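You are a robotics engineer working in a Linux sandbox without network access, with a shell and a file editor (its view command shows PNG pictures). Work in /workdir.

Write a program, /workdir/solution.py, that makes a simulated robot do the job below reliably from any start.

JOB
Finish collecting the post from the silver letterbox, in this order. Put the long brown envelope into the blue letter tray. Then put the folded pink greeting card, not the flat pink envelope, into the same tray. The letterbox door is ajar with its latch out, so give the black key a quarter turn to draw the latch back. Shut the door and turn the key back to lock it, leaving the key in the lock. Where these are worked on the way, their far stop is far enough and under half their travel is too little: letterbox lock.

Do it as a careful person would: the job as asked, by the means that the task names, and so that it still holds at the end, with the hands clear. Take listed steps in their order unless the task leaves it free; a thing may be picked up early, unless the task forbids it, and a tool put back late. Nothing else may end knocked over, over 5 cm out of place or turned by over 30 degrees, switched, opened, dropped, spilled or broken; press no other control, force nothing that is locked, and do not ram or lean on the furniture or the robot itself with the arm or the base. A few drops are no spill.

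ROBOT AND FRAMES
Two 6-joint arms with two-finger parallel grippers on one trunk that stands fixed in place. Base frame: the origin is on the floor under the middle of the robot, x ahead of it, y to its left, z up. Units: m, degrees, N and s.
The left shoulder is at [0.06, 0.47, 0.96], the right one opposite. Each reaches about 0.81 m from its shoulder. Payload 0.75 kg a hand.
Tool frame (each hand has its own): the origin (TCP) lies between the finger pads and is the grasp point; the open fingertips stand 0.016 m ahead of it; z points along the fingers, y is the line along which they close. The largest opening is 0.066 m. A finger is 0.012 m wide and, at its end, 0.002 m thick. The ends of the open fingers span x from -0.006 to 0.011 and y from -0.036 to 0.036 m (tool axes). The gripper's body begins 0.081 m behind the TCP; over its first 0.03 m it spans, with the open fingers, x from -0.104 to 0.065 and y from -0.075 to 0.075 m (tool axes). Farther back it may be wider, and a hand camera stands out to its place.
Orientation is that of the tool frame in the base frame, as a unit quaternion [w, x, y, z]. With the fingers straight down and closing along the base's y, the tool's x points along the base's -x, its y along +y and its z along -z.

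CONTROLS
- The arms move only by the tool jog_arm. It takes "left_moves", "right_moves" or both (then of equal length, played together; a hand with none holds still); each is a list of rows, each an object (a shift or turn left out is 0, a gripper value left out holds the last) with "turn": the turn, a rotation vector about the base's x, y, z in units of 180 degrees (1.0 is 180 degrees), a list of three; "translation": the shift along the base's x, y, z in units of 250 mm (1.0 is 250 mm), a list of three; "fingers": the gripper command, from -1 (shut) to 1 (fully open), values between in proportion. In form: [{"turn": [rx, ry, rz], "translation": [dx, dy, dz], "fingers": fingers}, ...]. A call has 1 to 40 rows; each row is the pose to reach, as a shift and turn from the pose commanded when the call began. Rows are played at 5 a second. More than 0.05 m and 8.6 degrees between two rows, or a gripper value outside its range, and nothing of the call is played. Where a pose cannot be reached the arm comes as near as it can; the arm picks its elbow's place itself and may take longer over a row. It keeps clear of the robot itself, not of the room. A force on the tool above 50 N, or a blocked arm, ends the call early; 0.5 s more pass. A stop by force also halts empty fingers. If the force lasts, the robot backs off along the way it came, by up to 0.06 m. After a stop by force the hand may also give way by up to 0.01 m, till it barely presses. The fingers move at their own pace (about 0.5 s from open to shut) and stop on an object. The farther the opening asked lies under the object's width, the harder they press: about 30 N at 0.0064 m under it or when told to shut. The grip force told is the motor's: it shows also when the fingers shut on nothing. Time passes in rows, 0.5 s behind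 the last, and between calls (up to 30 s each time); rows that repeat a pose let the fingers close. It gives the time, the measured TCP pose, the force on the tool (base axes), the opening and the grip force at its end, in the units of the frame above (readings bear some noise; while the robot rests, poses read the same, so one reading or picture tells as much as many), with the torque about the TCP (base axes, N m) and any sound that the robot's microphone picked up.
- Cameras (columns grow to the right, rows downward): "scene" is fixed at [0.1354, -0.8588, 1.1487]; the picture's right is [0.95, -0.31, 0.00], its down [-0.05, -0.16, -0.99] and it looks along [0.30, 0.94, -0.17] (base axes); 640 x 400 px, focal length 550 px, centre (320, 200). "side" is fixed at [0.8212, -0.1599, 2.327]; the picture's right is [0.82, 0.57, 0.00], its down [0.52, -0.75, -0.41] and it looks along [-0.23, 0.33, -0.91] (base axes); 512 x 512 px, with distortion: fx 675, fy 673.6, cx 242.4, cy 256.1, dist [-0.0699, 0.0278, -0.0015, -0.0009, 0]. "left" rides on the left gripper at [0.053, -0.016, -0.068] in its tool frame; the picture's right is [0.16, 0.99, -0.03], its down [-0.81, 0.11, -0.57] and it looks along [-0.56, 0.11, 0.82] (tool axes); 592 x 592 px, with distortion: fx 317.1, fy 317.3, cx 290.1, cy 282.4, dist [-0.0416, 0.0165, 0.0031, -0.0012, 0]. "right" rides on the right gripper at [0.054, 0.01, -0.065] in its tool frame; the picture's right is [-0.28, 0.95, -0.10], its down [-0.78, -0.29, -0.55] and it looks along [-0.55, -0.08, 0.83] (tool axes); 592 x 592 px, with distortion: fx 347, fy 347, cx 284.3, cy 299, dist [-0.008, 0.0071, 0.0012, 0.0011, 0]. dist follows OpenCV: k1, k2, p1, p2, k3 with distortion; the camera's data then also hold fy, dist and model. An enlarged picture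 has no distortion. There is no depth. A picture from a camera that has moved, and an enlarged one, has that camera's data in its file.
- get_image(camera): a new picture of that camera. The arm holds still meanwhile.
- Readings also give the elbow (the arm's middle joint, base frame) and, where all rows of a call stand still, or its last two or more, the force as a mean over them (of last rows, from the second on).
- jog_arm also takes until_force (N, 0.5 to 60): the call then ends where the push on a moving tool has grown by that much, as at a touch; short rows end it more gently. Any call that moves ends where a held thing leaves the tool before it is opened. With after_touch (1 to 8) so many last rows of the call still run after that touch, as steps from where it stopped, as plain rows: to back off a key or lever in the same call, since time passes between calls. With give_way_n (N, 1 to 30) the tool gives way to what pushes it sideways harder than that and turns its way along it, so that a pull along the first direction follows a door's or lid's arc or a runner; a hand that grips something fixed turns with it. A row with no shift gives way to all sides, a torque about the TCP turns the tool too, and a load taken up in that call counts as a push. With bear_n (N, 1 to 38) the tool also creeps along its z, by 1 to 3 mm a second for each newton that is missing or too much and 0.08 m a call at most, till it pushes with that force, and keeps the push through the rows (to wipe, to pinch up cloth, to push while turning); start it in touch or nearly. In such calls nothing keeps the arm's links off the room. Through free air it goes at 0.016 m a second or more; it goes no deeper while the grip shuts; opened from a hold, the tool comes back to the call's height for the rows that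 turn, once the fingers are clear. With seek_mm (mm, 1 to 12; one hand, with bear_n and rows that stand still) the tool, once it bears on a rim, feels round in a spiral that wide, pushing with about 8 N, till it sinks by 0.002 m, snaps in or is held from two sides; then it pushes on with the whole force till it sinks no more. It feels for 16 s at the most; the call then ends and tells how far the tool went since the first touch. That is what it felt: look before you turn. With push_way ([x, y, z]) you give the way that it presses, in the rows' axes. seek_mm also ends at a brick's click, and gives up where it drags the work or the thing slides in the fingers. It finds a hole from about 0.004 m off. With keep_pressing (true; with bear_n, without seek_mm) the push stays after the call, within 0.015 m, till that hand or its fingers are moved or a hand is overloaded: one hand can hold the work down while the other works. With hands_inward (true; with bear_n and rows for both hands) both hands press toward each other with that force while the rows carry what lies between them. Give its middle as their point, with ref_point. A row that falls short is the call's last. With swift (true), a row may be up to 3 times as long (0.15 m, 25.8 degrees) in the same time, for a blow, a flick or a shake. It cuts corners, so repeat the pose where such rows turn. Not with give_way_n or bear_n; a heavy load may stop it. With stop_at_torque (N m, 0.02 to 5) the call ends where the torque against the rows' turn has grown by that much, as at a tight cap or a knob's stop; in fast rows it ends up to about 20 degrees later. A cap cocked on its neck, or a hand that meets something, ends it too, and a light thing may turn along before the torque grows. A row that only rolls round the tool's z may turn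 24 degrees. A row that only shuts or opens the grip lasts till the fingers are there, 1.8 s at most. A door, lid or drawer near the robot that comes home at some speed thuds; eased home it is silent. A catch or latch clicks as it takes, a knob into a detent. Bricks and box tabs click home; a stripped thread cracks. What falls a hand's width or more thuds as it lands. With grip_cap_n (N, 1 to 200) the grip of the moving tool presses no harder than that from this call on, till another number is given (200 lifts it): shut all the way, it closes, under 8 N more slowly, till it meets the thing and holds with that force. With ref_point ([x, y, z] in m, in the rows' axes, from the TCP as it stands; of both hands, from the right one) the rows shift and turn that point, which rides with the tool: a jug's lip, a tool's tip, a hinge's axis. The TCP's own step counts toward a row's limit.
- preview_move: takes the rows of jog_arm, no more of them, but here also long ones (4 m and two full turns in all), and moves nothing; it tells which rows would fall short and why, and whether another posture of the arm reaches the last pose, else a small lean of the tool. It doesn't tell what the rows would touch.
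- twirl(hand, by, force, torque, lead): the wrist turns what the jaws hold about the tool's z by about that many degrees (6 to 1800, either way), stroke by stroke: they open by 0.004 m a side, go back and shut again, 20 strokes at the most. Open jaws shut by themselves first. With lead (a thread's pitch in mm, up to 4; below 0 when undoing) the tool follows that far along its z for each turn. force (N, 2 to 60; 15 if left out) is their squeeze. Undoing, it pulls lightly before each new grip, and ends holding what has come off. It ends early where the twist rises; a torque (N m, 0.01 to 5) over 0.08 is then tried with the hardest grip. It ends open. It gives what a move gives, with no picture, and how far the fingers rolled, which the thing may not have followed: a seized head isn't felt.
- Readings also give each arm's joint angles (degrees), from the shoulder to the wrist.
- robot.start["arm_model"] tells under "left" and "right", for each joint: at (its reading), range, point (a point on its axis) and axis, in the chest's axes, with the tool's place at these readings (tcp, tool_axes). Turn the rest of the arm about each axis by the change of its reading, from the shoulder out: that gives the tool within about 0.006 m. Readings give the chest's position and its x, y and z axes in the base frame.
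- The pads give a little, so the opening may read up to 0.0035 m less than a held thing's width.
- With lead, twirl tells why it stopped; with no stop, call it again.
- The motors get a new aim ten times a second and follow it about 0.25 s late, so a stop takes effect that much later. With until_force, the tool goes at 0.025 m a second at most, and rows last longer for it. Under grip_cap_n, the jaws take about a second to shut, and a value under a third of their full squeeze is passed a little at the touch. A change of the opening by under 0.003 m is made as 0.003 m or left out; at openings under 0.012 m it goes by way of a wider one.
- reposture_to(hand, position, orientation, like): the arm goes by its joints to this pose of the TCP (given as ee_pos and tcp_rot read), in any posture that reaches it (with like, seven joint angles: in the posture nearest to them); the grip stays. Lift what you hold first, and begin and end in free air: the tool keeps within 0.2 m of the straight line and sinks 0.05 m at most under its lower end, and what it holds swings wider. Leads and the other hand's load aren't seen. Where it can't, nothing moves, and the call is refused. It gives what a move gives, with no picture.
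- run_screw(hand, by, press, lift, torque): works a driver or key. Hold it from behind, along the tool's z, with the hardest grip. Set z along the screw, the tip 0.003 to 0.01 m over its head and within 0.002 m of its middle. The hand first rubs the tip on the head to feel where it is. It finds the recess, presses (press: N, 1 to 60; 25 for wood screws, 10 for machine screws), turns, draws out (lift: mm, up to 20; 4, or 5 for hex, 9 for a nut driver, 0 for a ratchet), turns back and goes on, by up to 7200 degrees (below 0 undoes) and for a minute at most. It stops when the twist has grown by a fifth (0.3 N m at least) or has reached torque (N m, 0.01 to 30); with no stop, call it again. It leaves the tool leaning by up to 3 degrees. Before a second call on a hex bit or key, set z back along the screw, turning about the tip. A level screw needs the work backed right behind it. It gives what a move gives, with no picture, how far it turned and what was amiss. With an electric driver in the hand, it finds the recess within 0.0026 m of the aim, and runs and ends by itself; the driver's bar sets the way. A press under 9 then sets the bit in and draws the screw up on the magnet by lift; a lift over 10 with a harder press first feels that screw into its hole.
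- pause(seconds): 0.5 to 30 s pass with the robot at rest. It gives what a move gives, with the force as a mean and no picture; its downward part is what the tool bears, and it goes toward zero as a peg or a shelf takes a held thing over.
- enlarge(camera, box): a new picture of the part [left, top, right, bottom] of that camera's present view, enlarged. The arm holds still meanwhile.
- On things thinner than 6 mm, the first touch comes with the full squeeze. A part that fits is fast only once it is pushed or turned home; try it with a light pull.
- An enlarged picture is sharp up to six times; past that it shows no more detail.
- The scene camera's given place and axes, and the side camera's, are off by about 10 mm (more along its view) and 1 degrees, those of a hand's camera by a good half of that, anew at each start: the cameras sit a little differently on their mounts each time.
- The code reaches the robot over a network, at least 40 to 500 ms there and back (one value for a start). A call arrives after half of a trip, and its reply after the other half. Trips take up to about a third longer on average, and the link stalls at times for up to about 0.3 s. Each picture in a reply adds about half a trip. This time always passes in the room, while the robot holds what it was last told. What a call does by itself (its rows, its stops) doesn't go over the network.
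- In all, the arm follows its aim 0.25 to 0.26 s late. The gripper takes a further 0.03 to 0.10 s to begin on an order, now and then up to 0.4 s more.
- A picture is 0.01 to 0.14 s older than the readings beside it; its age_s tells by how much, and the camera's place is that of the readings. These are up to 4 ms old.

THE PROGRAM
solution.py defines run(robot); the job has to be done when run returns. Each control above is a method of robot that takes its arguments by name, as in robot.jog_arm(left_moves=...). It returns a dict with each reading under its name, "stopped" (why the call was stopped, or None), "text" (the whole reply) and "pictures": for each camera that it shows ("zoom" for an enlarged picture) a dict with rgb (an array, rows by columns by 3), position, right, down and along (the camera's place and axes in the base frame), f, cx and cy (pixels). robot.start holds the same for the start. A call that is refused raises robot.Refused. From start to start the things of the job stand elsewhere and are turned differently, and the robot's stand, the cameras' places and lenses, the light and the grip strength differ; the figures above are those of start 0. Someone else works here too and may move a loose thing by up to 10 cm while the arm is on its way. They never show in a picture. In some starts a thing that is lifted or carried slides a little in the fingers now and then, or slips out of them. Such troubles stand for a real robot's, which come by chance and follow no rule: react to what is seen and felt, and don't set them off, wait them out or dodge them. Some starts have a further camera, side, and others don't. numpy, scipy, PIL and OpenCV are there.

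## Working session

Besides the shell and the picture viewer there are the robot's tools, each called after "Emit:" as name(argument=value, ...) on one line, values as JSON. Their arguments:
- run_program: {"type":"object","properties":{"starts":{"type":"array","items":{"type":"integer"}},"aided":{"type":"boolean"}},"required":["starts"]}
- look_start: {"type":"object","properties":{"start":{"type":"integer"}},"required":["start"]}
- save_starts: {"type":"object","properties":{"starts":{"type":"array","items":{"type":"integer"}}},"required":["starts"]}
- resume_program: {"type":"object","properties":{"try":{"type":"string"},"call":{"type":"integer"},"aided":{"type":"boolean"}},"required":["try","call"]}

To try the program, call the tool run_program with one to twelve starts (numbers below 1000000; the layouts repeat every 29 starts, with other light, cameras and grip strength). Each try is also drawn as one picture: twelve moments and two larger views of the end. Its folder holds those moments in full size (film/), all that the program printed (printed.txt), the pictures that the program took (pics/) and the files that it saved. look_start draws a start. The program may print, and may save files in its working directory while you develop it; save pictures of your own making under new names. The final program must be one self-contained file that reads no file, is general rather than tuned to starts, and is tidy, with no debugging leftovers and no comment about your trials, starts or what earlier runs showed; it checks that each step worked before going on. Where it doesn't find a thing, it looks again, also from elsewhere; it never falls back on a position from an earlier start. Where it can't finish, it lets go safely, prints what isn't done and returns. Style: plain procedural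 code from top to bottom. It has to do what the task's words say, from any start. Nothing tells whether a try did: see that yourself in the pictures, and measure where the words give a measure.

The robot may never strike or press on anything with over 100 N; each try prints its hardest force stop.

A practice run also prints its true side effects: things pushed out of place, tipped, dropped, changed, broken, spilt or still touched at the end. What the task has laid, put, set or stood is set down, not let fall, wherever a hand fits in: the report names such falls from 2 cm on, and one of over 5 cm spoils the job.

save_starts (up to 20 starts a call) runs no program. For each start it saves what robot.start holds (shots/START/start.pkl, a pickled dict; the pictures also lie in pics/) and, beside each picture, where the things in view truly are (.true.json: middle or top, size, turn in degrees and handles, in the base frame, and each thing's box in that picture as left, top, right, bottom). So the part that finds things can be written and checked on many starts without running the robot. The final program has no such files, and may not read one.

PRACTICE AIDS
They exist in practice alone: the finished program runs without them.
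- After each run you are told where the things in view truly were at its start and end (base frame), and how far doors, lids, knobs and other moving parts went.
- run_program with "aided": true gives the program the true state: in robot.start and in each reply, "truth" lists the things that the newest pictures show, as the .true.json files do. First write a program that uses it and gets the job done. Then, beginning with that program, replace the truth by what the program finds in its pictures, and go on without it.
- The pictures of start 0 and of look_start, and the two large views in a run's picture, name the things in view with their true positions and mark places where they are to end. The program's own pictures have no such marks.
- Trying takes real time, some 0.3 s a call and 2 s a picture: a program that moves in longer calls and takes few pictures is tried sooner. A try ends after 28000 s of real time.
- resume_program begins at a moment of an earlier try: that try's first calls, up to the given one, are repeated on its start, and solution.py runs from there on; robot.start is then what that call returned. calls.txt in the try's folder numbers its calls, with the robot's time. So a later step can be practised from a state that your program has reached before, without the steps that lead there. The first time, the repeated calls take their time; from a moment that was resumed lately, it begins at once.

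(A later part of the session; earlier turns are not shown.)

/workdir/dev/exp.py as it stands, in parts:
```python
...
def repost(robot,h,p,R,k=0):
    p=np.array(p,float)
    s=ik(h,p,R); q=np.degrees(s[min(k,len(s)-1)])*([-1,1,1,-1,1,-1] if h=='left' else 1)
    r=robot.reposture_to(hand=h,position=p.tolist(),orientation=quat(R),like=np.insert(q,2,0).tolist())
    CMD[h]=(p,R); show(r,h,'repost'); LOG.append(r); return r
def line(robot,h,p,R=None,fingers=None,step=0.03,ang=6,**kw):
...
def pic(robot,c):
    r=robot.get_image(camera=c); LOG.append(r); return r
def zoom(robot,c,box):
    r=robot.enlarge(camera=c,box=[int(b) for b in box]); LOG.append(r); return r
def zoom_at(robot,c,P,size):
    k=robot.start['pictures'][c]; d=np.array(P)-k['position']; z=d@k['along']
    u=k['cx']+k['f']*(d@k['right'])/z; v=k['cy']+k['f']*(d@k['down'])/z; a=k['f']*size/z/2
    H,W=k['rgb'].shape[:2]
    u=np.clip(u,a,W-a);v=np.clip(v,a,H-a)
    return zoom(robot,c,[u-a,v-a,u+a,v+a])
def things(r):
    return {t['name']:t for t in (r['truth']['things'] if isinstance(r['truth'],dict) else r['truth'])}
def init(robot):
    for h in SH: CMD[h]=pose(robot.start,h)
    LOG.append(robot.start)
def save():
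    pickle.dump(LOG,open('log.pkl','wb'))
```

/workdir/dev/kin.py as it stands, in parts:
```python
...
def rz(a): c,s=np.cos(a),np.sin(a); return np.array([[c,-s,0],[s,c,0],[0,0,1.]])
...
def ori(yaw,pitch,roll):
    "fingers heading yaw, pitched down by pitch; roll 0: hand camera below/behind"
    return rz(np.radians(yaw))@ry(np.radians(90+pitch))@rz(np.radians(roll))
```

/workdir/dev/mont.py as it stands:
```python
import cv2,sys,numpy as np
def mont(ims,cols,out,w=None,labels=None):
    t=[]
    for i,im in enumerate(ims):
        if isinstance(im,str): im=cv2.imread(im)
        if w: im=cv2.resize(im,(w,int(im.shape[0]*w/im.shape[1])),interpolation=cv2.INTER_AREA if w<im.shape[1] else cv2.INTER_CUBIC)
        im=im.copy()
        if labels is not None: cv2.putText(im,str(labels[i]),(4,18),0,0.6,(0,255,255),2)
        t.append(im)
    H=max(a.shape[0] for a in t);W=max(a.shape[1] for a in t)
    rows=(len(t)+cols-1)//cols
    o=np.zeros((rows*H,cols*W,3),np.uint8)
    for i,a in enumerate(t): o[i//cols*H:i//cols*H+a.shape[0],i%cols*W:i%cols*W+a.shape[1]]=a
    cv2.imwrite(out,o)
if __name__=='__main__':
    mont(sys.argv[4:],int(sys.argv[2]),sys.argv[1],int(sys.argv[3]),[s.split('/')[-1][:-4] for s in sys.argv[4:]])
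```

```bash
cd /workdir && cat $(ls -d runs/* | tail -1)/printed.txt | sed 's/ T \[.*//' | tr -s ' ' | paste -s -d'\n' | sed -z 's/\n qerr/ qerr/g'
```

```text
repost t 3.8 err mm [ 0. -2.8 -2.2] deg [ 0.3 -0.2 -0.5] F [3.6, -0.2, 3.1] qerr [-0.15 0.4 -0.17 0.31 0.37 0.25]
pause t 6.6 err mm [ 0.1 -2.7 -2.3] deg [ 0.3 -0.1 -0.4] F [2.0, 0.2, 4.2]
line t 7.6 err mm [ 0.1 -2.7 -2.3] deg [ 0.3 -0.1 -0.4] F [2.3, 0.1, 4.3] qerr [-0.17 0.39 -0.17 0.24 0.29 0.22]
pause t 10.3 err mm [ 0.1 -2.6 -2.3] deg [ 0.3 -0.1 -0.4] F [1.9, -1.0, 4.7]
line t 11.3 err mm [ -1. -2. -17.9] deg [ 0. 1.4 -0.3] F [11.2, 0.1, -5.6] qerr [-0.14 1.71 0.12 -0. 0.4 0.23]
line t 12.3 err mm [ -1.3 -1.1 -30.6] deg [ 0. 2.7 -0.4] F [8.7, -0.5, -12.1] qerr [ 0.03 2.82 0.15 0.41 0.37 -0.04]
line t 13.3 err mm [ -1.2 -0.7 -33. ] deg [-0. 2.9 -0.2] F [4.3, 0.3, -10.3] qerr [0. 2.98 0.31 0.08 0.42 0.21]
line t 14.2 err mm [ -1.3 -0.7 -35.1] deg [-0.1 3. -0.2] F [2.0, 0.1, -9.9] qerr [ 0.01 3.13 0.49 -0.04 0.61 0.28]
line t 15.2 err mm [ -1.3 -0.7 -36.5] deg [-0. 3.1 -0.3] F [-1.6, -0.2, -9.6] qerr [0.03 3.15 0.62 0.08 0.62 0.29]
hold t 18.0 err mm [ -1.5 -0.9 -35.6] deg [-0. 3.1 -0.3] F [-0.8, -0.1, -10.1]
pause t 20.8 err mm [ -1.5 -0.9 -35.6] deg [-0. 3.1 -0.3] F [-0.9, -0.1, -10.5]
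line t 21.7 err mm [ -1.2 -0.5 -23.2] deg [ 0.2 2.5 -0.3] F [-1.4, -0.1, -2.8] qerr [ 0.06 1.75 0.39 0.7 -0.3 -0.33]
line t 22.7 err mm [-1.2 -0.6 -8.8] deg [ 0.1 1.1 -0.2] F [-5.3, -0.4, 6.2] qerr [-0. 0.49 0.31 0.4 -0.27 -0.28]
line t 23.7 err mm [-0.9 -0.6 -5.6] deg [ 0.1 0.7 -0.3] F [-1.4, -1.0, 5.8] qerr [ 0.05 0.35 0.16 0.51 -0.07 -0.27]
line t 24.7 err mm [-0.8 -0.2 -4.4] deg [ 0.1 0.7 -0.1] F [1.1, 0.0, 5.9] qerr [ 0.04 0.19 0.16 0.4 -0.26 -0.25]
line t 25.6 err mm [-0.9 0.4 -5. ] deg [0.2 0.8 0. ] F [-2.9, 0.6, 6.2] qerr [ 0.05 0.16 0.22 0.28 -0.46 -0.12]
line t 26.6 err mm [-0.9 -0.3 -5. ] deg [ 0.2 0.7 -0. ] F [0.7, -1.1, 5.4] qerr [-0.02 0.24 0.21 0.15 -0.26 0.08]
line t 27.6 err mm [-1. -0.6 -5.4] deg [ 0.3 0.8 -0.1] F [-2.3, -1.8, 5.0] qerr [-0.03 0.21 0.22 0.31 -0.43 -0.01]
line t 28.6 err mm [-1.1 0.3 -5.6] deg [ 0.2 0.9 -0.1] F [-4.7, -2.5, 7.2] qerr [ 0.09 0.18 0.23 0.51 -0.48 -0.27]
line t 29.6 err mm [-1.5 -1.3 -5.7] deg [ 0.2 0.9 -0.1] F [-4.7, -1.6, 5.8] qerr [-0.12 0.13 0.37 0.22 -0.48 -0.05]
line t 32.1 err mm [ -0.6 2.1 -34.8] deg [-0.1 3.3 0.1] F [-2.0, 1.1, -10.5] qerr [ 0.23 2.64 0.97 -0.02 0.24 0.21]
line t 34.7 err mm [-0.3 1.7 -4.7] deg [0.2 0.6 0. ] F [2.3, 0.7, 5.4] qerr [ 0.22 0.31 0.04 0.39 -0.21 -0.17]
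line t 36.1 err mm [ 1.1 1.6 -36.4] deg [-0.1 3.1 -0.1] F [-2.5, 0.8, -10.3] qerr [0.25 3.2 0.51 0.07 0.64 0.23]
line t 37.5 err mm [ 1.5 0.5 -2.5] deg [ 0.2 0.7 -0. ] F [1.8, 0.2, 6.1] qerr [ 0.07 0.21 -0.43 0.54 -0.8 -0.43]
repost t 38.5 err mm [ 0.8 0.3 -7.2] deg [0.2 0.7 0. ] F [6.4, -0.6, 3.5] qerr [ 0.02 0.72 -0.24 0.12 -0.28 0.03]
repost t 39.5 err mm [ 0.4 -0.1 -30. ] deg [-0.1 2.5 -0.1] F [13.9, -0.3, -10.9] qerr [ 0.03 2.99 -0.2 0.04 0.27 0.1 ]
repost t 40.5 err mm [ -0.2 -1.3 -30. ] deg [ 0.1 2.7 -0.3] F [16.1, 0.2, -9.2] qerr [-0.05 2.85 -0.09 0.28 0.08 0.1 ]
repost t 41.5 err mm [-2.9 1.4 -9.5] deg [0.2 1.4 0. ] F [-14.4, -0.2, 6.6] qerr [ 0.19 0.26 0.73 0.45 -0.4 -0.22]
repost t 42.5 err mm [ 1.1 1.4 -10. ] deg [ 0.2 1. -0. ] F [7.8, 1.1, 2.5] qerr [ 0.19 1.04 -0.39 0.46 -0.31 -0.23]
line t 43.9 err mm [ 0. 1. -11.6] deg [0.2 1.1 0.1] F [8.6, 2.0, -0.6] qerr [ 0.1 1.04 -0.06 0.12 -0.2 0.1 ]
line t 45.1 err mm [ -0.3 0.8 -12.1] deg [0.3 1.3 0.1] F [2.4, 1.8, -1.0] qerr [ 0.04 0.98 0.04 0.04 -0.37 0.19]
```

```bash
cd /workdir
cat > dev/e3.py <<'E'
def run(robot):
    init(robot)
    repost(robot,'right',[0.3,-0.47,1.158],ori(0,90,0))
    T=things(robot.start)
    K=np.array(T['letterbox door']['handles'][0]); ax=T['letterbox lock']['axis']; a=np.degrees(np.arctan2(ax[1],ax[0]))
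    h='left'
    R=ori(a,0,-90); z=R[:,2]
    repost(robot,h,K-z*0.08+[0,0,0.15],R,1)
    pic(robot,h)
    p=K-z*0.07
    line(robot,h,p); pic(robot,h); zoom(robot,h,[200,100,400,300])
    for dz in (0.01,0.02,0.03,0.04,0.03,0.02,0.01,0.0):
        line(robot,h,p+[0,0,dz]); pic(robot,h)
    line(robot,h,K-z*0.035); pic(robot,h)
    line(robot,h,K-z*0.015); pic(robot,h); zoom(robot,h,[180,130,460,410]); zoom_at(robot,'scene',K,0.15); zoom_at(robot,'side',K,0.2);zoom_at(robot,'scene',K,0.6)
    save()
E
cat dev/kin.py dev/exp.py dev/e3.py > solution.py
```

```text
(no output)
```

Emit:
run_program(starts=[4], aided=true)

```text
start 4: the program ran to its end; ended at 25 s after 30 calls; force stops 0; side effects: none; picture: runs/005_start4/film.png
truly, at the start (base frame, m): brown envelope middle [0.651, 0.073, 0.984], turned -88.0 degrees; in tray middle [0.555, 0.415, 0.731], turned 137.0 degrees; greeting card middle [0.47, -0.213, 0.772], turned 74.0 degrees; letterbox lock middle [0.544, -0.013, 0.838], turned to 0.0 degrees (shut 0.0, open 90.0); letterbox door middle [0.563, 0.05, 0.833], turned to 25.0 degrees (shut 0.0, open 112.0); black key middle [0.533, 0.001, 0.838], turned -23.0 degrees
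truly, at the end (base frame, m): brown envelope middle [0.651, 0.073, 0.984], turned -88.0 degrees; in tray middle [0.555, 0.415, 0.731], turned 137.0 degrees; greeting card middle [0.47, -0.213, 0.772], turned 74.0 degrees; letterbox lock middle [0.544, -0.013, 0.838], turned to 0.0 degrees (shut 0.0, open 90.0); letterbox door middle [0.563, 0.05, 0.833], turned to 25.0 degrees (shut 0.0, open 112.0); black key middle [0.533, 0.001, 0.838], turned -23.0 degrees; letterbox middle [0.642, 0.044, 0.842], turned -88.0 degrees; kitchen roll middle [0.777, 0.062, 0.804], turned 159.0 degrees; pen pot middle [0.694, 0.234, 0.745], turned -59.0 degrees; rubber stamp middle [0.827, -0.113, 0.737], turned -132.0 degrees; ink pad middle [0.647, -0.314, 0.707], turned -71.0 degrees
truly, parts that move: letterbox lock turns from 0 (shut) to 90 (open) degrees: 0 at the start, 0 to 0 on the way, 0 at the end; letterbox door turns from 0 (shut) to 112 (open) degrees: 25 at the start, 25 to 25 on the way, 25 at the end
repost t 2.1 err mm [ 5.6  0.7 -5.1] deg [ 0.   0.8 -0.1] F [11.2, 1.1, 7.1] T [-0.02, -0.44, -0.02] w 0.0661 0.0 q [  0. -18.  91.   0. 108.   0.] None []
repost t 6.1 err mm [ 1.8 -0.3 -3.1] deg [ 0.1  0.6 -0.1] F [2.5, -3.2, 6.4] T [0.18, 0.35, -0.32] w 0.0661 0.0 q [-59.  29. 105. -46. -54. -59.] None []
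line t 8.5 err mm [-3.6  5.8 -8.3] deg [ 1.   1.1 -0.2] F [-7.4, 9.8, 9.0] T [0.14, 0.47, -0.09] w 0.0661 0.0 q [-59.  52. 101. -39. -66. -72.] None []
line t 10.3 err mm [ -3.4   6.2 -20.1] deg [ 1.5  1.1 -0. ] F [5.5, -8.3, -9.4] T [-0.2, -0.41, 0.07] w 0.0661 0.0 q [-59.  52. 101. -39. -66. -72.] None []
line t 11.7 err mm [ -2.9   5.  -26.4] deg [ 1.9  1.4 -0.1] F [6.7, -11.7, -13.6] T [-0.17, -0.44, 0.05] w 0.0661 0.1 q [-59.  51. 101. -39. -65. -71.] None []
line t 13.1 err mm [ -2.6   5.  -27.9] deg [ 1.9  1.4 -0.1] F [6.2, -11.2, -15.5] T [-0.17, -0.45, 0.05] w 0.0661 0.0 q [-59.  50. 101. -40. -64. -71.] None []
line t 14.4 err mm [ -2.3   4.4 -29. ] deg [1.9 1.5 0.1] F [6.1, -11.2, -14.0] T [-0.19, -0.4, 0.11] w 0.0661 0.1 q [-59.  48. 102. -40. -64. -70.] None []
line t 15.8 err mm [ -2.1   4.3 -18. ] deg [1.6 1.4 0.1] F [0.7, -0.5, -0.6] T [0.19, 0.5, -0.07] w 0.0661 0.0 q [-59.  48. 102. -40. -64. -70.] None []
line t 17.2 err mm [-1.9  4.2 -8.5] deg [1.  1.1 0.1] F [-6.1, 10.8, 9.6] T [0.17, 0.47, -0.04] w 0.0661 0.1 q [-59.  48. 101. -40. -64. -71.] None []
line t 18.6 err mm [-2.4  4.2 -8.5] deg [1.  1.1 0.1] F [-7.7, 9.8, 9.8] T [0.19, 0.49, -0.05] w 0.0661 0.1 q [-59.  50. 101. -39. -65. -72.] None []
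line t 20.0 err mm [-2.1  3.4 -8.6] deg [ 1.   1.1 -0.2] F [-7.1, 10.3, 9.7] T [0.18, 0.45, -0.08] w 0.0661 0.0 q [-59.  52. 100. -39. -66. -72.] None []
line t 21.6 err mm [-3.5  3.3 -6.9] deg [0.5 0.7 0.1] F [-9.6, 12.4, 8.9] T [-0.22, -0.29, 0.22] w 0.0661 0.1 q [-56.  55.  92. -38. -62. -70.] None []
line t 22.9 err mm [-4.7  2.7 -7.3] deg [0.6 0.8 0.1] F [-10.0, 13.3, 8.9] T [-0.24, -0.32, 0.24] w 0.0661 0.0 q [-55.  56.  87. -38. -59. -68.] None []
```

```bash
cd /workdir; P=$(ls -d runs/* | tail -1)/pics; ls $P/*.png | tr '\n' ' '; F=($(ls $P/*.png)); n=${#F[@]}; python3 dev/mont.py tmp/a.png 3 560 ${F[4]} ${F[5]} ${F[6]} ${F[@]:n-6}
```

```text
runs/005_start4/pics/000_left.png runs/005_start4/pics/000_right.png runs/005_start4/pics/000_scene.png runs/005_start4/pics/000_side.png runs/005_start4/pics/004_left.png runs/005_start4/pics/006_left.png runs/005_start4/pics/007_zoom.png runs/005_start4/pics/009_left.png runs/005_start4/pics/012_left.png runs/005_start4/pics/014_left.png runs/005_start4/pics/016_left.png runs/005_start4/pics/018_left.png runs/005_start4/pics/021_left.png runs/005_start4/pics/023_left.png runs/005_start4/pics/025_left.png runs/005_start4/pics/027_left.png runs/005_start4/pics/030_left.png runs/005_start4/pics/031_zoom.png runs/005_start4/pics/032_zoom.png runs/005_start4/pics/033_zoom.png runs/005_start4/pics/034_zoom.png 
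```

View /workdir/tmp/a.png

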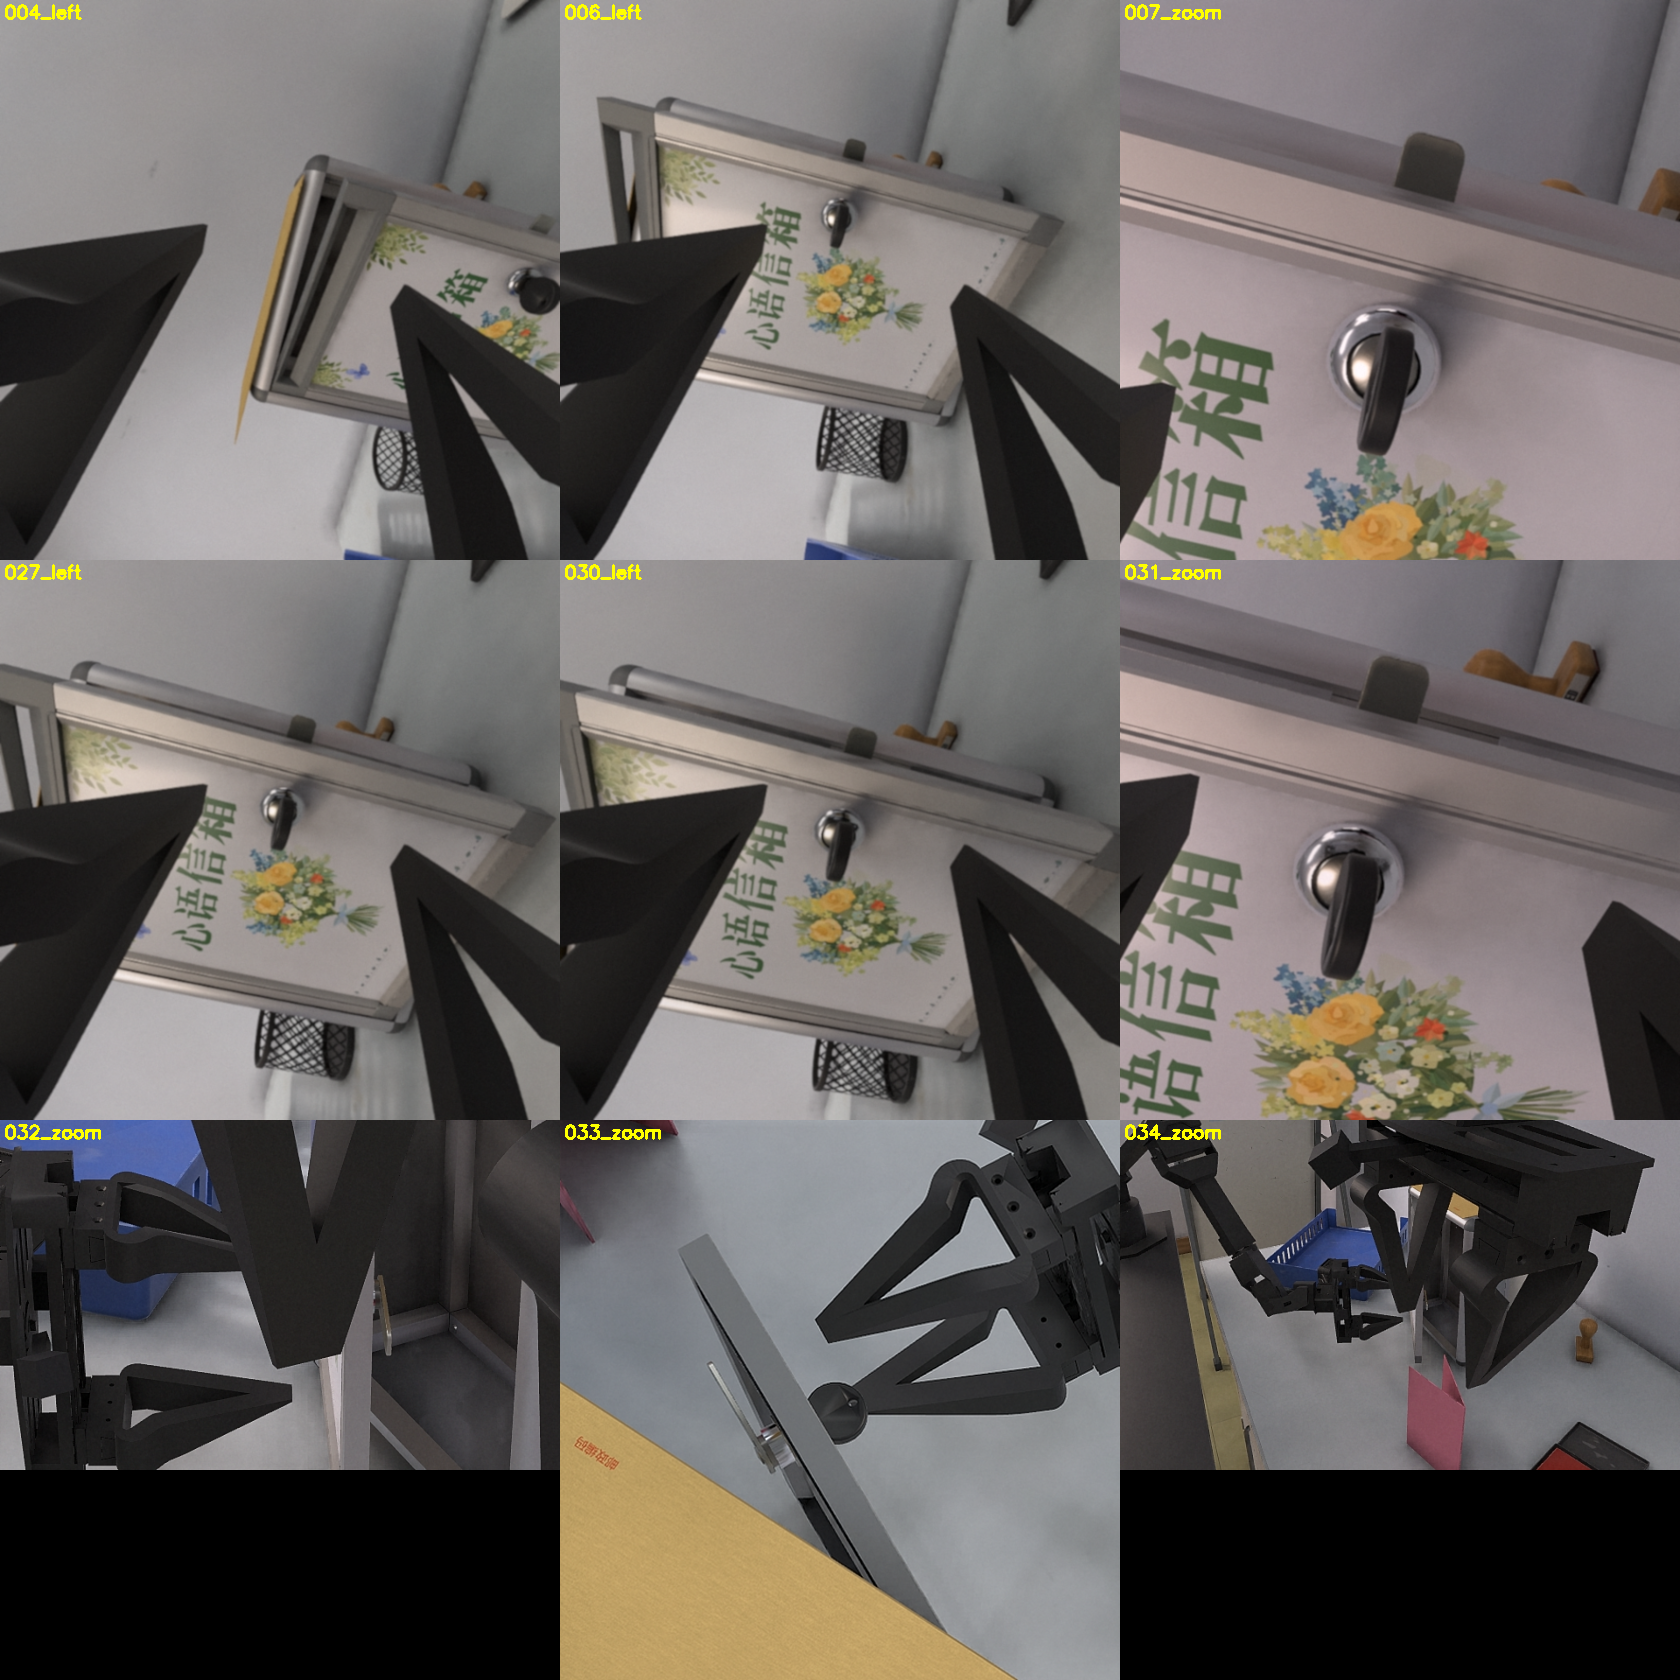

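```bash
cd /workdir
cat > dev/cam.py <<'E'
import numpy as np,cv2
def K_of(k): return np.array([[k['f'],0,k['cx']],[0,k.get('fy',k['f']),k['cy']],[0,0,1.]]),np.array(k.get('dist',np.zeros(5)),float)
def R_of(k):
    u,_,v=np.linalg.svd(np.array([k['right'],k['down'],k['along']]).T); return u@v
def norm(k,uv):
    K,d=K_of(k); return cv2.undistortPoints(np.array(uv,float).reshape(-1,1,2),K,d).reshape(-1,2)
E
cat > dev/a1.py <<'E'
import sys; sys.path.insert(0,'dev')
from kin import *; from cam import *
import pickle
from scipy.optimize import least_squares
np.set_printoptions(precision=1,suppress=True,linewidth=200)
L=pickle.load(open('runs/005_start4/log.pkl','rb'))
V=[r['pictures']['left'] for r in L[1:] if 'left' in r['pictures']]
T={t['name']:t for t in L[0]['truth']}
o=np.array(T['letterbox lock']['pivot']); D=rz(np.radians(-23.2))
sift=cv2.SIFT_create(contrastThreshold=0.02)
F=[]
for k in V:
    g=cv2.resize(k['rgb'][...,2],None,fx=2,fy=2,interpolation=cv2.INTER_CUBIC)
    kp,de=sift.detectAndCompute(g,None); F.append((norm(k,(np.array([p.pt for p in kp])-0.75)/2),de))
ref=1
M=[]
for i in range(len(V)):
    m=[a for a,b in cv2.BFMatcher().knnMatch(F[ref][1],F[i][1],k=2) if a.distance<0.8*b.distance]
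    a=F[ref][0][[x.queryIdx for x in m]];b=F[i][0][[x.trainIdx for x in m]]
    H,ok=cv2.findHomography(a,b,cv2.RANSAC,0.002); ok=ok.ravel()>0
    d=np.c_[a,np.ones(len(a))]@R_of(V[ref]).T; P=V[ref]['position']+d*(((o-V[ref]['position'])@D[:,0])/(d@D[:,0]))[:,None]; P=(P-o)@D
    ok&=(P[:,1]>-0.015)&(P[:,1]<0.11)&(np.abs(P[:,2])<0.09)&(np.hypot(P[:,1],P[:,2])>0.02)
    M.append((a[ok],b[ok]))
def poses(x):
    return [(V[i]['position']+x[6*i:6*i+3],Rot.from_rotvec(x[6*i+3:6*i+6]).as_matrix()@R_of(V[i])) for i in range(len(V))]
def res(x):
    C=poses(x); out=[x*0.01]
    for i,(a,b) in enumerate(M):
        d=np.c_[a,np.ones(len(a))]@C[ref][1].T; P=C[ref][0]+d*(((o-C[ref][0])@D[:,0])/(d@D[:,0]))[:,None]
        c=(P-C[i][0])@C[i][1]; out.append((c[:,:2]/c[:,2:]-b).ravel())
    return np.concatenate(out)
s=least_squares(res,np.zeros(6*len(V)))
for i,(p,R) in enumerate(poses(s.x)):
    print(i,len(M[i][0]),'true',(p-o)@D*1000,'read',(V[i]['position']-o)@D*1000,'diff',s.x[6*i:6*i+3]@D*1000,'rot',np.degrees(s.x[6*i+3:6*i+6])@D)
E
python3 dev/a1.py
```

```text
0 41 true [-154.7  -41.5  153.9] read [-155.3  -45.5  166.5] diff [  0.6   3.9 -12.6] rot [ 0.3 -1.2 -0.7]
1 681 true [-152.4  -43.5   13.3] read [-151.8  -42.9   11.3] diff [-0.6 -0.7  2. ] rot [-0.1 -0.7 -1.7]
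2 385 true [-152.3  -43.4   12.2] read [-151.6  -42.6   10.3] diff [-0.7 -0.8  1.9] rot [-0.1 -0.7 -1.7]
3 385 true [-151.4  -44.    16.1] read [-150.9  -43.4   14.5] diff [-0.5 -0.7  1.6] rot [-0.1 -0.7 -1.7]
4 373 true [-151.   -43.9   24.4] read [-150.4  -43.5   23.7] diff [-0.5 -0.4  0.7] rot [-0.  -0.7 -1.6]
5 342 true [-150.2  -43.9   32.3] read [-149.6  -44.1   32.3] diff [-0.6  0.2 -0. ] rot [-0.  -0.7 -1.6]
6 352 true [-150.3  -43.7   33. ] read [-149.7  -43.7   33.3] diff [-0.6  0.  -0.3] rot [ 0.  -0.8 -1.6]
7 348 true [-150.1  -43.6   32.4] read [-149.4  -43.7   32.3] diff [-0.8  0.1  0.1] rot [-0.  -0.7 -1.6]
8 365 true [-150.5  -44.3   22.9] read [-150.1  -43.9   21.9] diff [-0.4 -0.4  1. ] rot [-0.  -0.7 -1.6]
9 403 true [-150.5  -44.8   13.7] read [-149.6  -44.3   11.9] diff [-0.8 -0.5  1.8] rot [-0.1 -0.7 -1.7]
10 278 true [-118.9  -45.8   15.2] read [-115.2  -45.3   13.3] diff [-3.7 -0.5  1.9] rot [ 0.1 -0.7 -1.5]
11 247 true [-101.4  -47.    15. ] read [-95.9 -46.6  13.2] diff [-5.5 -0.4  1.8] rot [ 0.1 -0.8 -1.4]
```

```bash
cd /workdir
cat > dev/e4.py <<'E'
def run(robot):
    init(robot)
    T=things(robot.start)
    zoom_at(robot,'scene',T['letterbox door']['centre'],0.24)
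    zoom_at(robot,'scene',T['greeting card']['centre'],0.24)
    zoom_at(robot,'side',T['greeting card']['centre'],0.24)
    zoom_at(robot,'side',T['in tray']['centre'],0.5)
    save()
E
cat dev/kin.py dev/exp.py dev/e4.py > solution.py
```

```text
(no output)
```

Emit:
run_program(starts=[0,6,16,17,18], aided=true)

```text
start 0: the program ran to its end; ended at 3 s after 4 calls; force stops 0; side effects: none; picture: runs/006_start0/film.png
truly, at the start (base frame, m): brown envelope middle [0.563, 0.387, 0.968], turned -44.0 degrees; in tray middle [0.408, 0.649, 0.718], turned 127.0 degrees; greeting card middle [0.487, 0.051, 0.758], turned 110.0 degrees; letterbox lock middle [0.546, 0.252, 0.824], turned to 0.0 degrees (shut 0.0, open 90.0); letterbox door middle [0.517, 0.31, 0.819], turned to 25.0 degrees (shut 0.0, open 112.0); black key middle [0.529, 0.254, 0.824], turned 21.0 degrees
truly, at the end (base frame, m): brown envelope middle [0.563, 0.387, 0.968], turned -44.0 degrees; in tray middle [0.408, 0.649, 0.718], turned 127.0 degrees; greeting card middle [0.487, 0.051, 0.758], turned 110.0 degrees; letterbox lock middle [0.546, 0.252, 0.824], turned to 0.0 degrees (shut 0.0, open 90.0); letterbox door middle [0.517, 0.31, 0.819], turned to 25.0 degrees (shut 0.0, open 112.0); black key middle [0.529, 0.254, 0.824], turned 21.0 degrees
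truly, parts that move: letterbox lock turns from 0 (shut) to 90 (open) degrees: 0 at the start, 0 to 0 on the way, 0 at the end; letterbox door turns from 0 (shut) to 112 (open) degrees: 25 at the start, 25 to 25 on the way, 25 at the end

start 6: the program ran to its end; ended at 1 s after 4 calls; force stops 0; side effects: none; picture: runs/006_start6/film.png
truly, at the start (base frame, m): brown envelope middle [0.506, -0.494, 0.988], turned -141.0 degrees; in tray middle [0.652, -0.117, 0.734], turned 48.0 degrees; greeting card middle [0.263, -0.233, 0.775], turned -168.0 degrees; letterbox lock middle [0.372, -0.462, 0.842], turned to 0.0 degrees (shut 0.0, open 90.0); letterbox door middle [0.433, -0.439, 0.837], turned to 25.0 degrees (shut 0.0, open 112.0); black key middle [0.376, -0.445, 0.842], turned -76.0 degrees; letterbox middle [0.477, -0.505, 0.845], turned -141.0 degrees
truly, at the end (base frame, m): brown envelope middle [0.506, -0.494, 0.988], turned -141.0 degrees; in tray middle [0.652, -0.117, 0.734], turned 48.0 degrees; greeting card middle [0.263, -0.233, 0.775], turned -168.0 degrees; letterbox lock middle [0.372, -0.462, 0.842], turned to 0.0 degrees (shut 0.0, open 90.0); letterbox door middle [0.433, -0.439, 0.837], turned to 25.0 degrees (shut 0.0, open 112.0); black key middle [0.376, -0.445, 0.842], turned -76.0 degrees; letterbox middle [0.477, -0.505, 0.845], turned -141.0 degrees
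truly, parts that move: letterbox lock turns from 0 (shut) to 90 (open) degrees: 0 at the start, 0 to 0 on the way, 0 at the end; letterbox door turns from 0 (shut) to 112 (open) degrees: 25 at the start, 25 to 25 on the way, 25 at the end

start 16: the program ran to its end; ended at 1 s after 4 calls; force stops 0; side effects: none; picture: runs/006_start16/film.png
truly, at the start (base frame, m): brown envelope middle [0.462, 0.457, 0.961], turned -47.0 degrees; in tray middle [0.18, 0.657, 0.712], turned -161.0 degrees; greeting card middle [0.444, 0.122, 0.751], turned -46.0 degrees; letterbox lock middle [0.438, 0.324, 0.817], turned to 0.0 degrees (shut 0.0, open 90.0); letterbox door middle [0.412, 0.383, 0.812], turned to 25.0 degrees (shut 0.0, open 112.0); black key middle [0.421, 0.327, 0.817], turned 18.0 degrees; letterbox middle [0.474, 0.43, 0.82], turned -47.0 degrees
truly, at the end (base frame, m): brown envelope middle [0.462, 0.457, 0.961], turned -47.0 degrees; in tray middle [0.18, 0.657, 0.712], turned -161.0 degrees; greeting card middle [0.444, 0.122, 0.751], turned -46.0 degrees; letterbox lock middle [0.438, 0.324, 0.817], turned to 0.0 degrees (shut 0.0, open 90.0); letterbox door middle [0.412, 0.383, 0.812], turned to 25.0 degrees (shut 0.0, open 112.0); black key middle [0.421, 0.327, 0.817], turned 18.0 degrees; letterbox middle [0.474, 0.43, 0.82], turned -47.0 degrees
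truly, parts that move: letterbox lock turns from 0 (shut) to 90 (open) degrees: 0 at the start, 0 to 0 on the way, 0 at the end; letterbox door turns from 0 (shut) to 112 (open) degrees: 25 at the start, 25 to 25 on the way, 25 at the end

start 17: the program ran to its end; ended at 1 s after 4 calls; force stops 0; side effects: none; picture: runs/006_start17/film.png
truly, at the start (base frame, m): brown envelope middle [0.65, 0.167, 1.058], turned -85.0 degrees; in tray middle [0.621, 0.439, 0.784], turned -103.0 degrees; greeting card middle [0.349, -0.098, 0.828], turned -117.0 degrees; letterbox lock middle [0.541, 0.066, 0.9], turned to 0.0 degrees (shut 0.0, open 90.0); letterbox door middle [0.558, 0.135, 0.895], turned to 25.0 degrees (shut 0.0, open 112.0); black key middle [0.528, 0.079, 0.9], turned -20.0 degrees
truly, at the end (base frame, m): brown envelope middle [0.65, 0.167, 1.058], turned -85.0 degrees; in tray middle [0.621, 0.439, 0.784], turned -103.0 degrees; greeting card middle [0.349, -0.098, 0.828], turned -117.0 degrees; letterbox lock middle [0.541, 0.066, 0.9], turned to 0.0 degrees (shut 0.0, open 90.0); letterbox door middle [0.558, 0.135, 0.895], turned to 25.0 degrees (shut 0.0, open 112.0); black key middle [0.528, 0.079, 0.9], turned -20.0 degrees
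truly, parts that move: letterbox lock turns from 0 (shut) to 90 (open) degrees: 0 at the start, 0 to 0 on the way, 0 at the end; letterbox door turns from 0 (shut) to 112 (open) degrees: 25 at the start, 25 to 25 on the way, 25 at the end

start 18: the program ran to its end; ended at 1 s after 4 calls; force stops 0; side effects: none; picture: runs/006_start18/film.png
truly, at the start (base frame, m): brown envelope middle [0.653, 0.058, 1.048], turned -95.0 degrees; in tray middle [0.438, 0.385, 0.778], turned 84.0 degrees; greeting card middle [0.347, -0.135, 0.821], turned 101.0 degrees; letterbox lock middle [0.528, -0.021, 0.892], turned to 0.0 degrees (shut 0.0, open 90.0); letterbox door middle [0.557, 0.043, 0.887], turned to 25.0 degrees (shut 0.0, open 112.0); black key middle [0.518, -0.005, 0.892], turned -30.0 degrees
truly, at the end (base frame, m): brown envelope middle [0.653, 0.058, 1.048], turned -95.0 degrees; in tray middle [0.438, 0.385, 0.778], turned 84.0 degrees; greeting card middle [0.347, -0.135, 0.821], turned 101.0 degrees; letterbox lock middle [0.528, -0.021, 0.892], turned to 0.0 degrees (shut 0.0, open 90.0); letterbox door middle [0.557, 0.043, 0.887], turned to 25.0 degrees (shut 0.0, open 112.0); black key middle [0.518, -0.005, 0.892], turned -30.0 degrees
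truly, parts that move: letterbox lock turns from 0 (shut) to 90 (open) degrees: 0 at the start, 0 to 0 on the way, 0 at the end; letterbox door turns from 0 (shut) to 112 (open) degrees: 25 at the start, 25 to 25 on the way, 25 at the end
```

```bash
cd /workdir; cat > dev/a2.py <<'E'
import sys,glob; sys.path.insert(0,'dev')
from kin import *; from cam import *; from mont import mont
import pickle
ims=[];o2=[]
for d in sorted(glob.glob('runs/*'))[-5:]:
    L=pickle.load(open(d+'/log.pkl','rb'))
    T={t['name']:t for r in L for t in r['truth']}
    o=np.array(T['letterbox lock']['pivot']); D=rz(np.radians(T['brown envelope']['yaw']+65))
    k=L[1]['pictures']['zoom']
    u,v=np.meshgrid(np.arange(-0.14,0.04,0.0005),np.arange(-0.13,0.13,0.0005))
    s=T['brown envelope']['size'][0]/0.22
    P=o+s*np.stack([0*u+0.003,-u,-v],-1)@D.T
    c=(P-k['position'])@R_of(k)
    ims.append(cv2.remap(k['rgb'][...,::-1],(k['cx']+k['f']*c[...,0]/c[...,2]).astype('f4'),(k['cy']+k['f']*c[...,1]/c[...,2]).astype('f4'),cv2.INTER_LINEAR))
    o2.append([r['pictures']['zoom']['rgb'][...,::-1] for r in L[2:]])
mont(ims+[a[1] for a in o2]+[a[2] for a in o2],5,'tmp/a.png',360)
E
python3 dev/a2.py
```

```text
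(no output)
```

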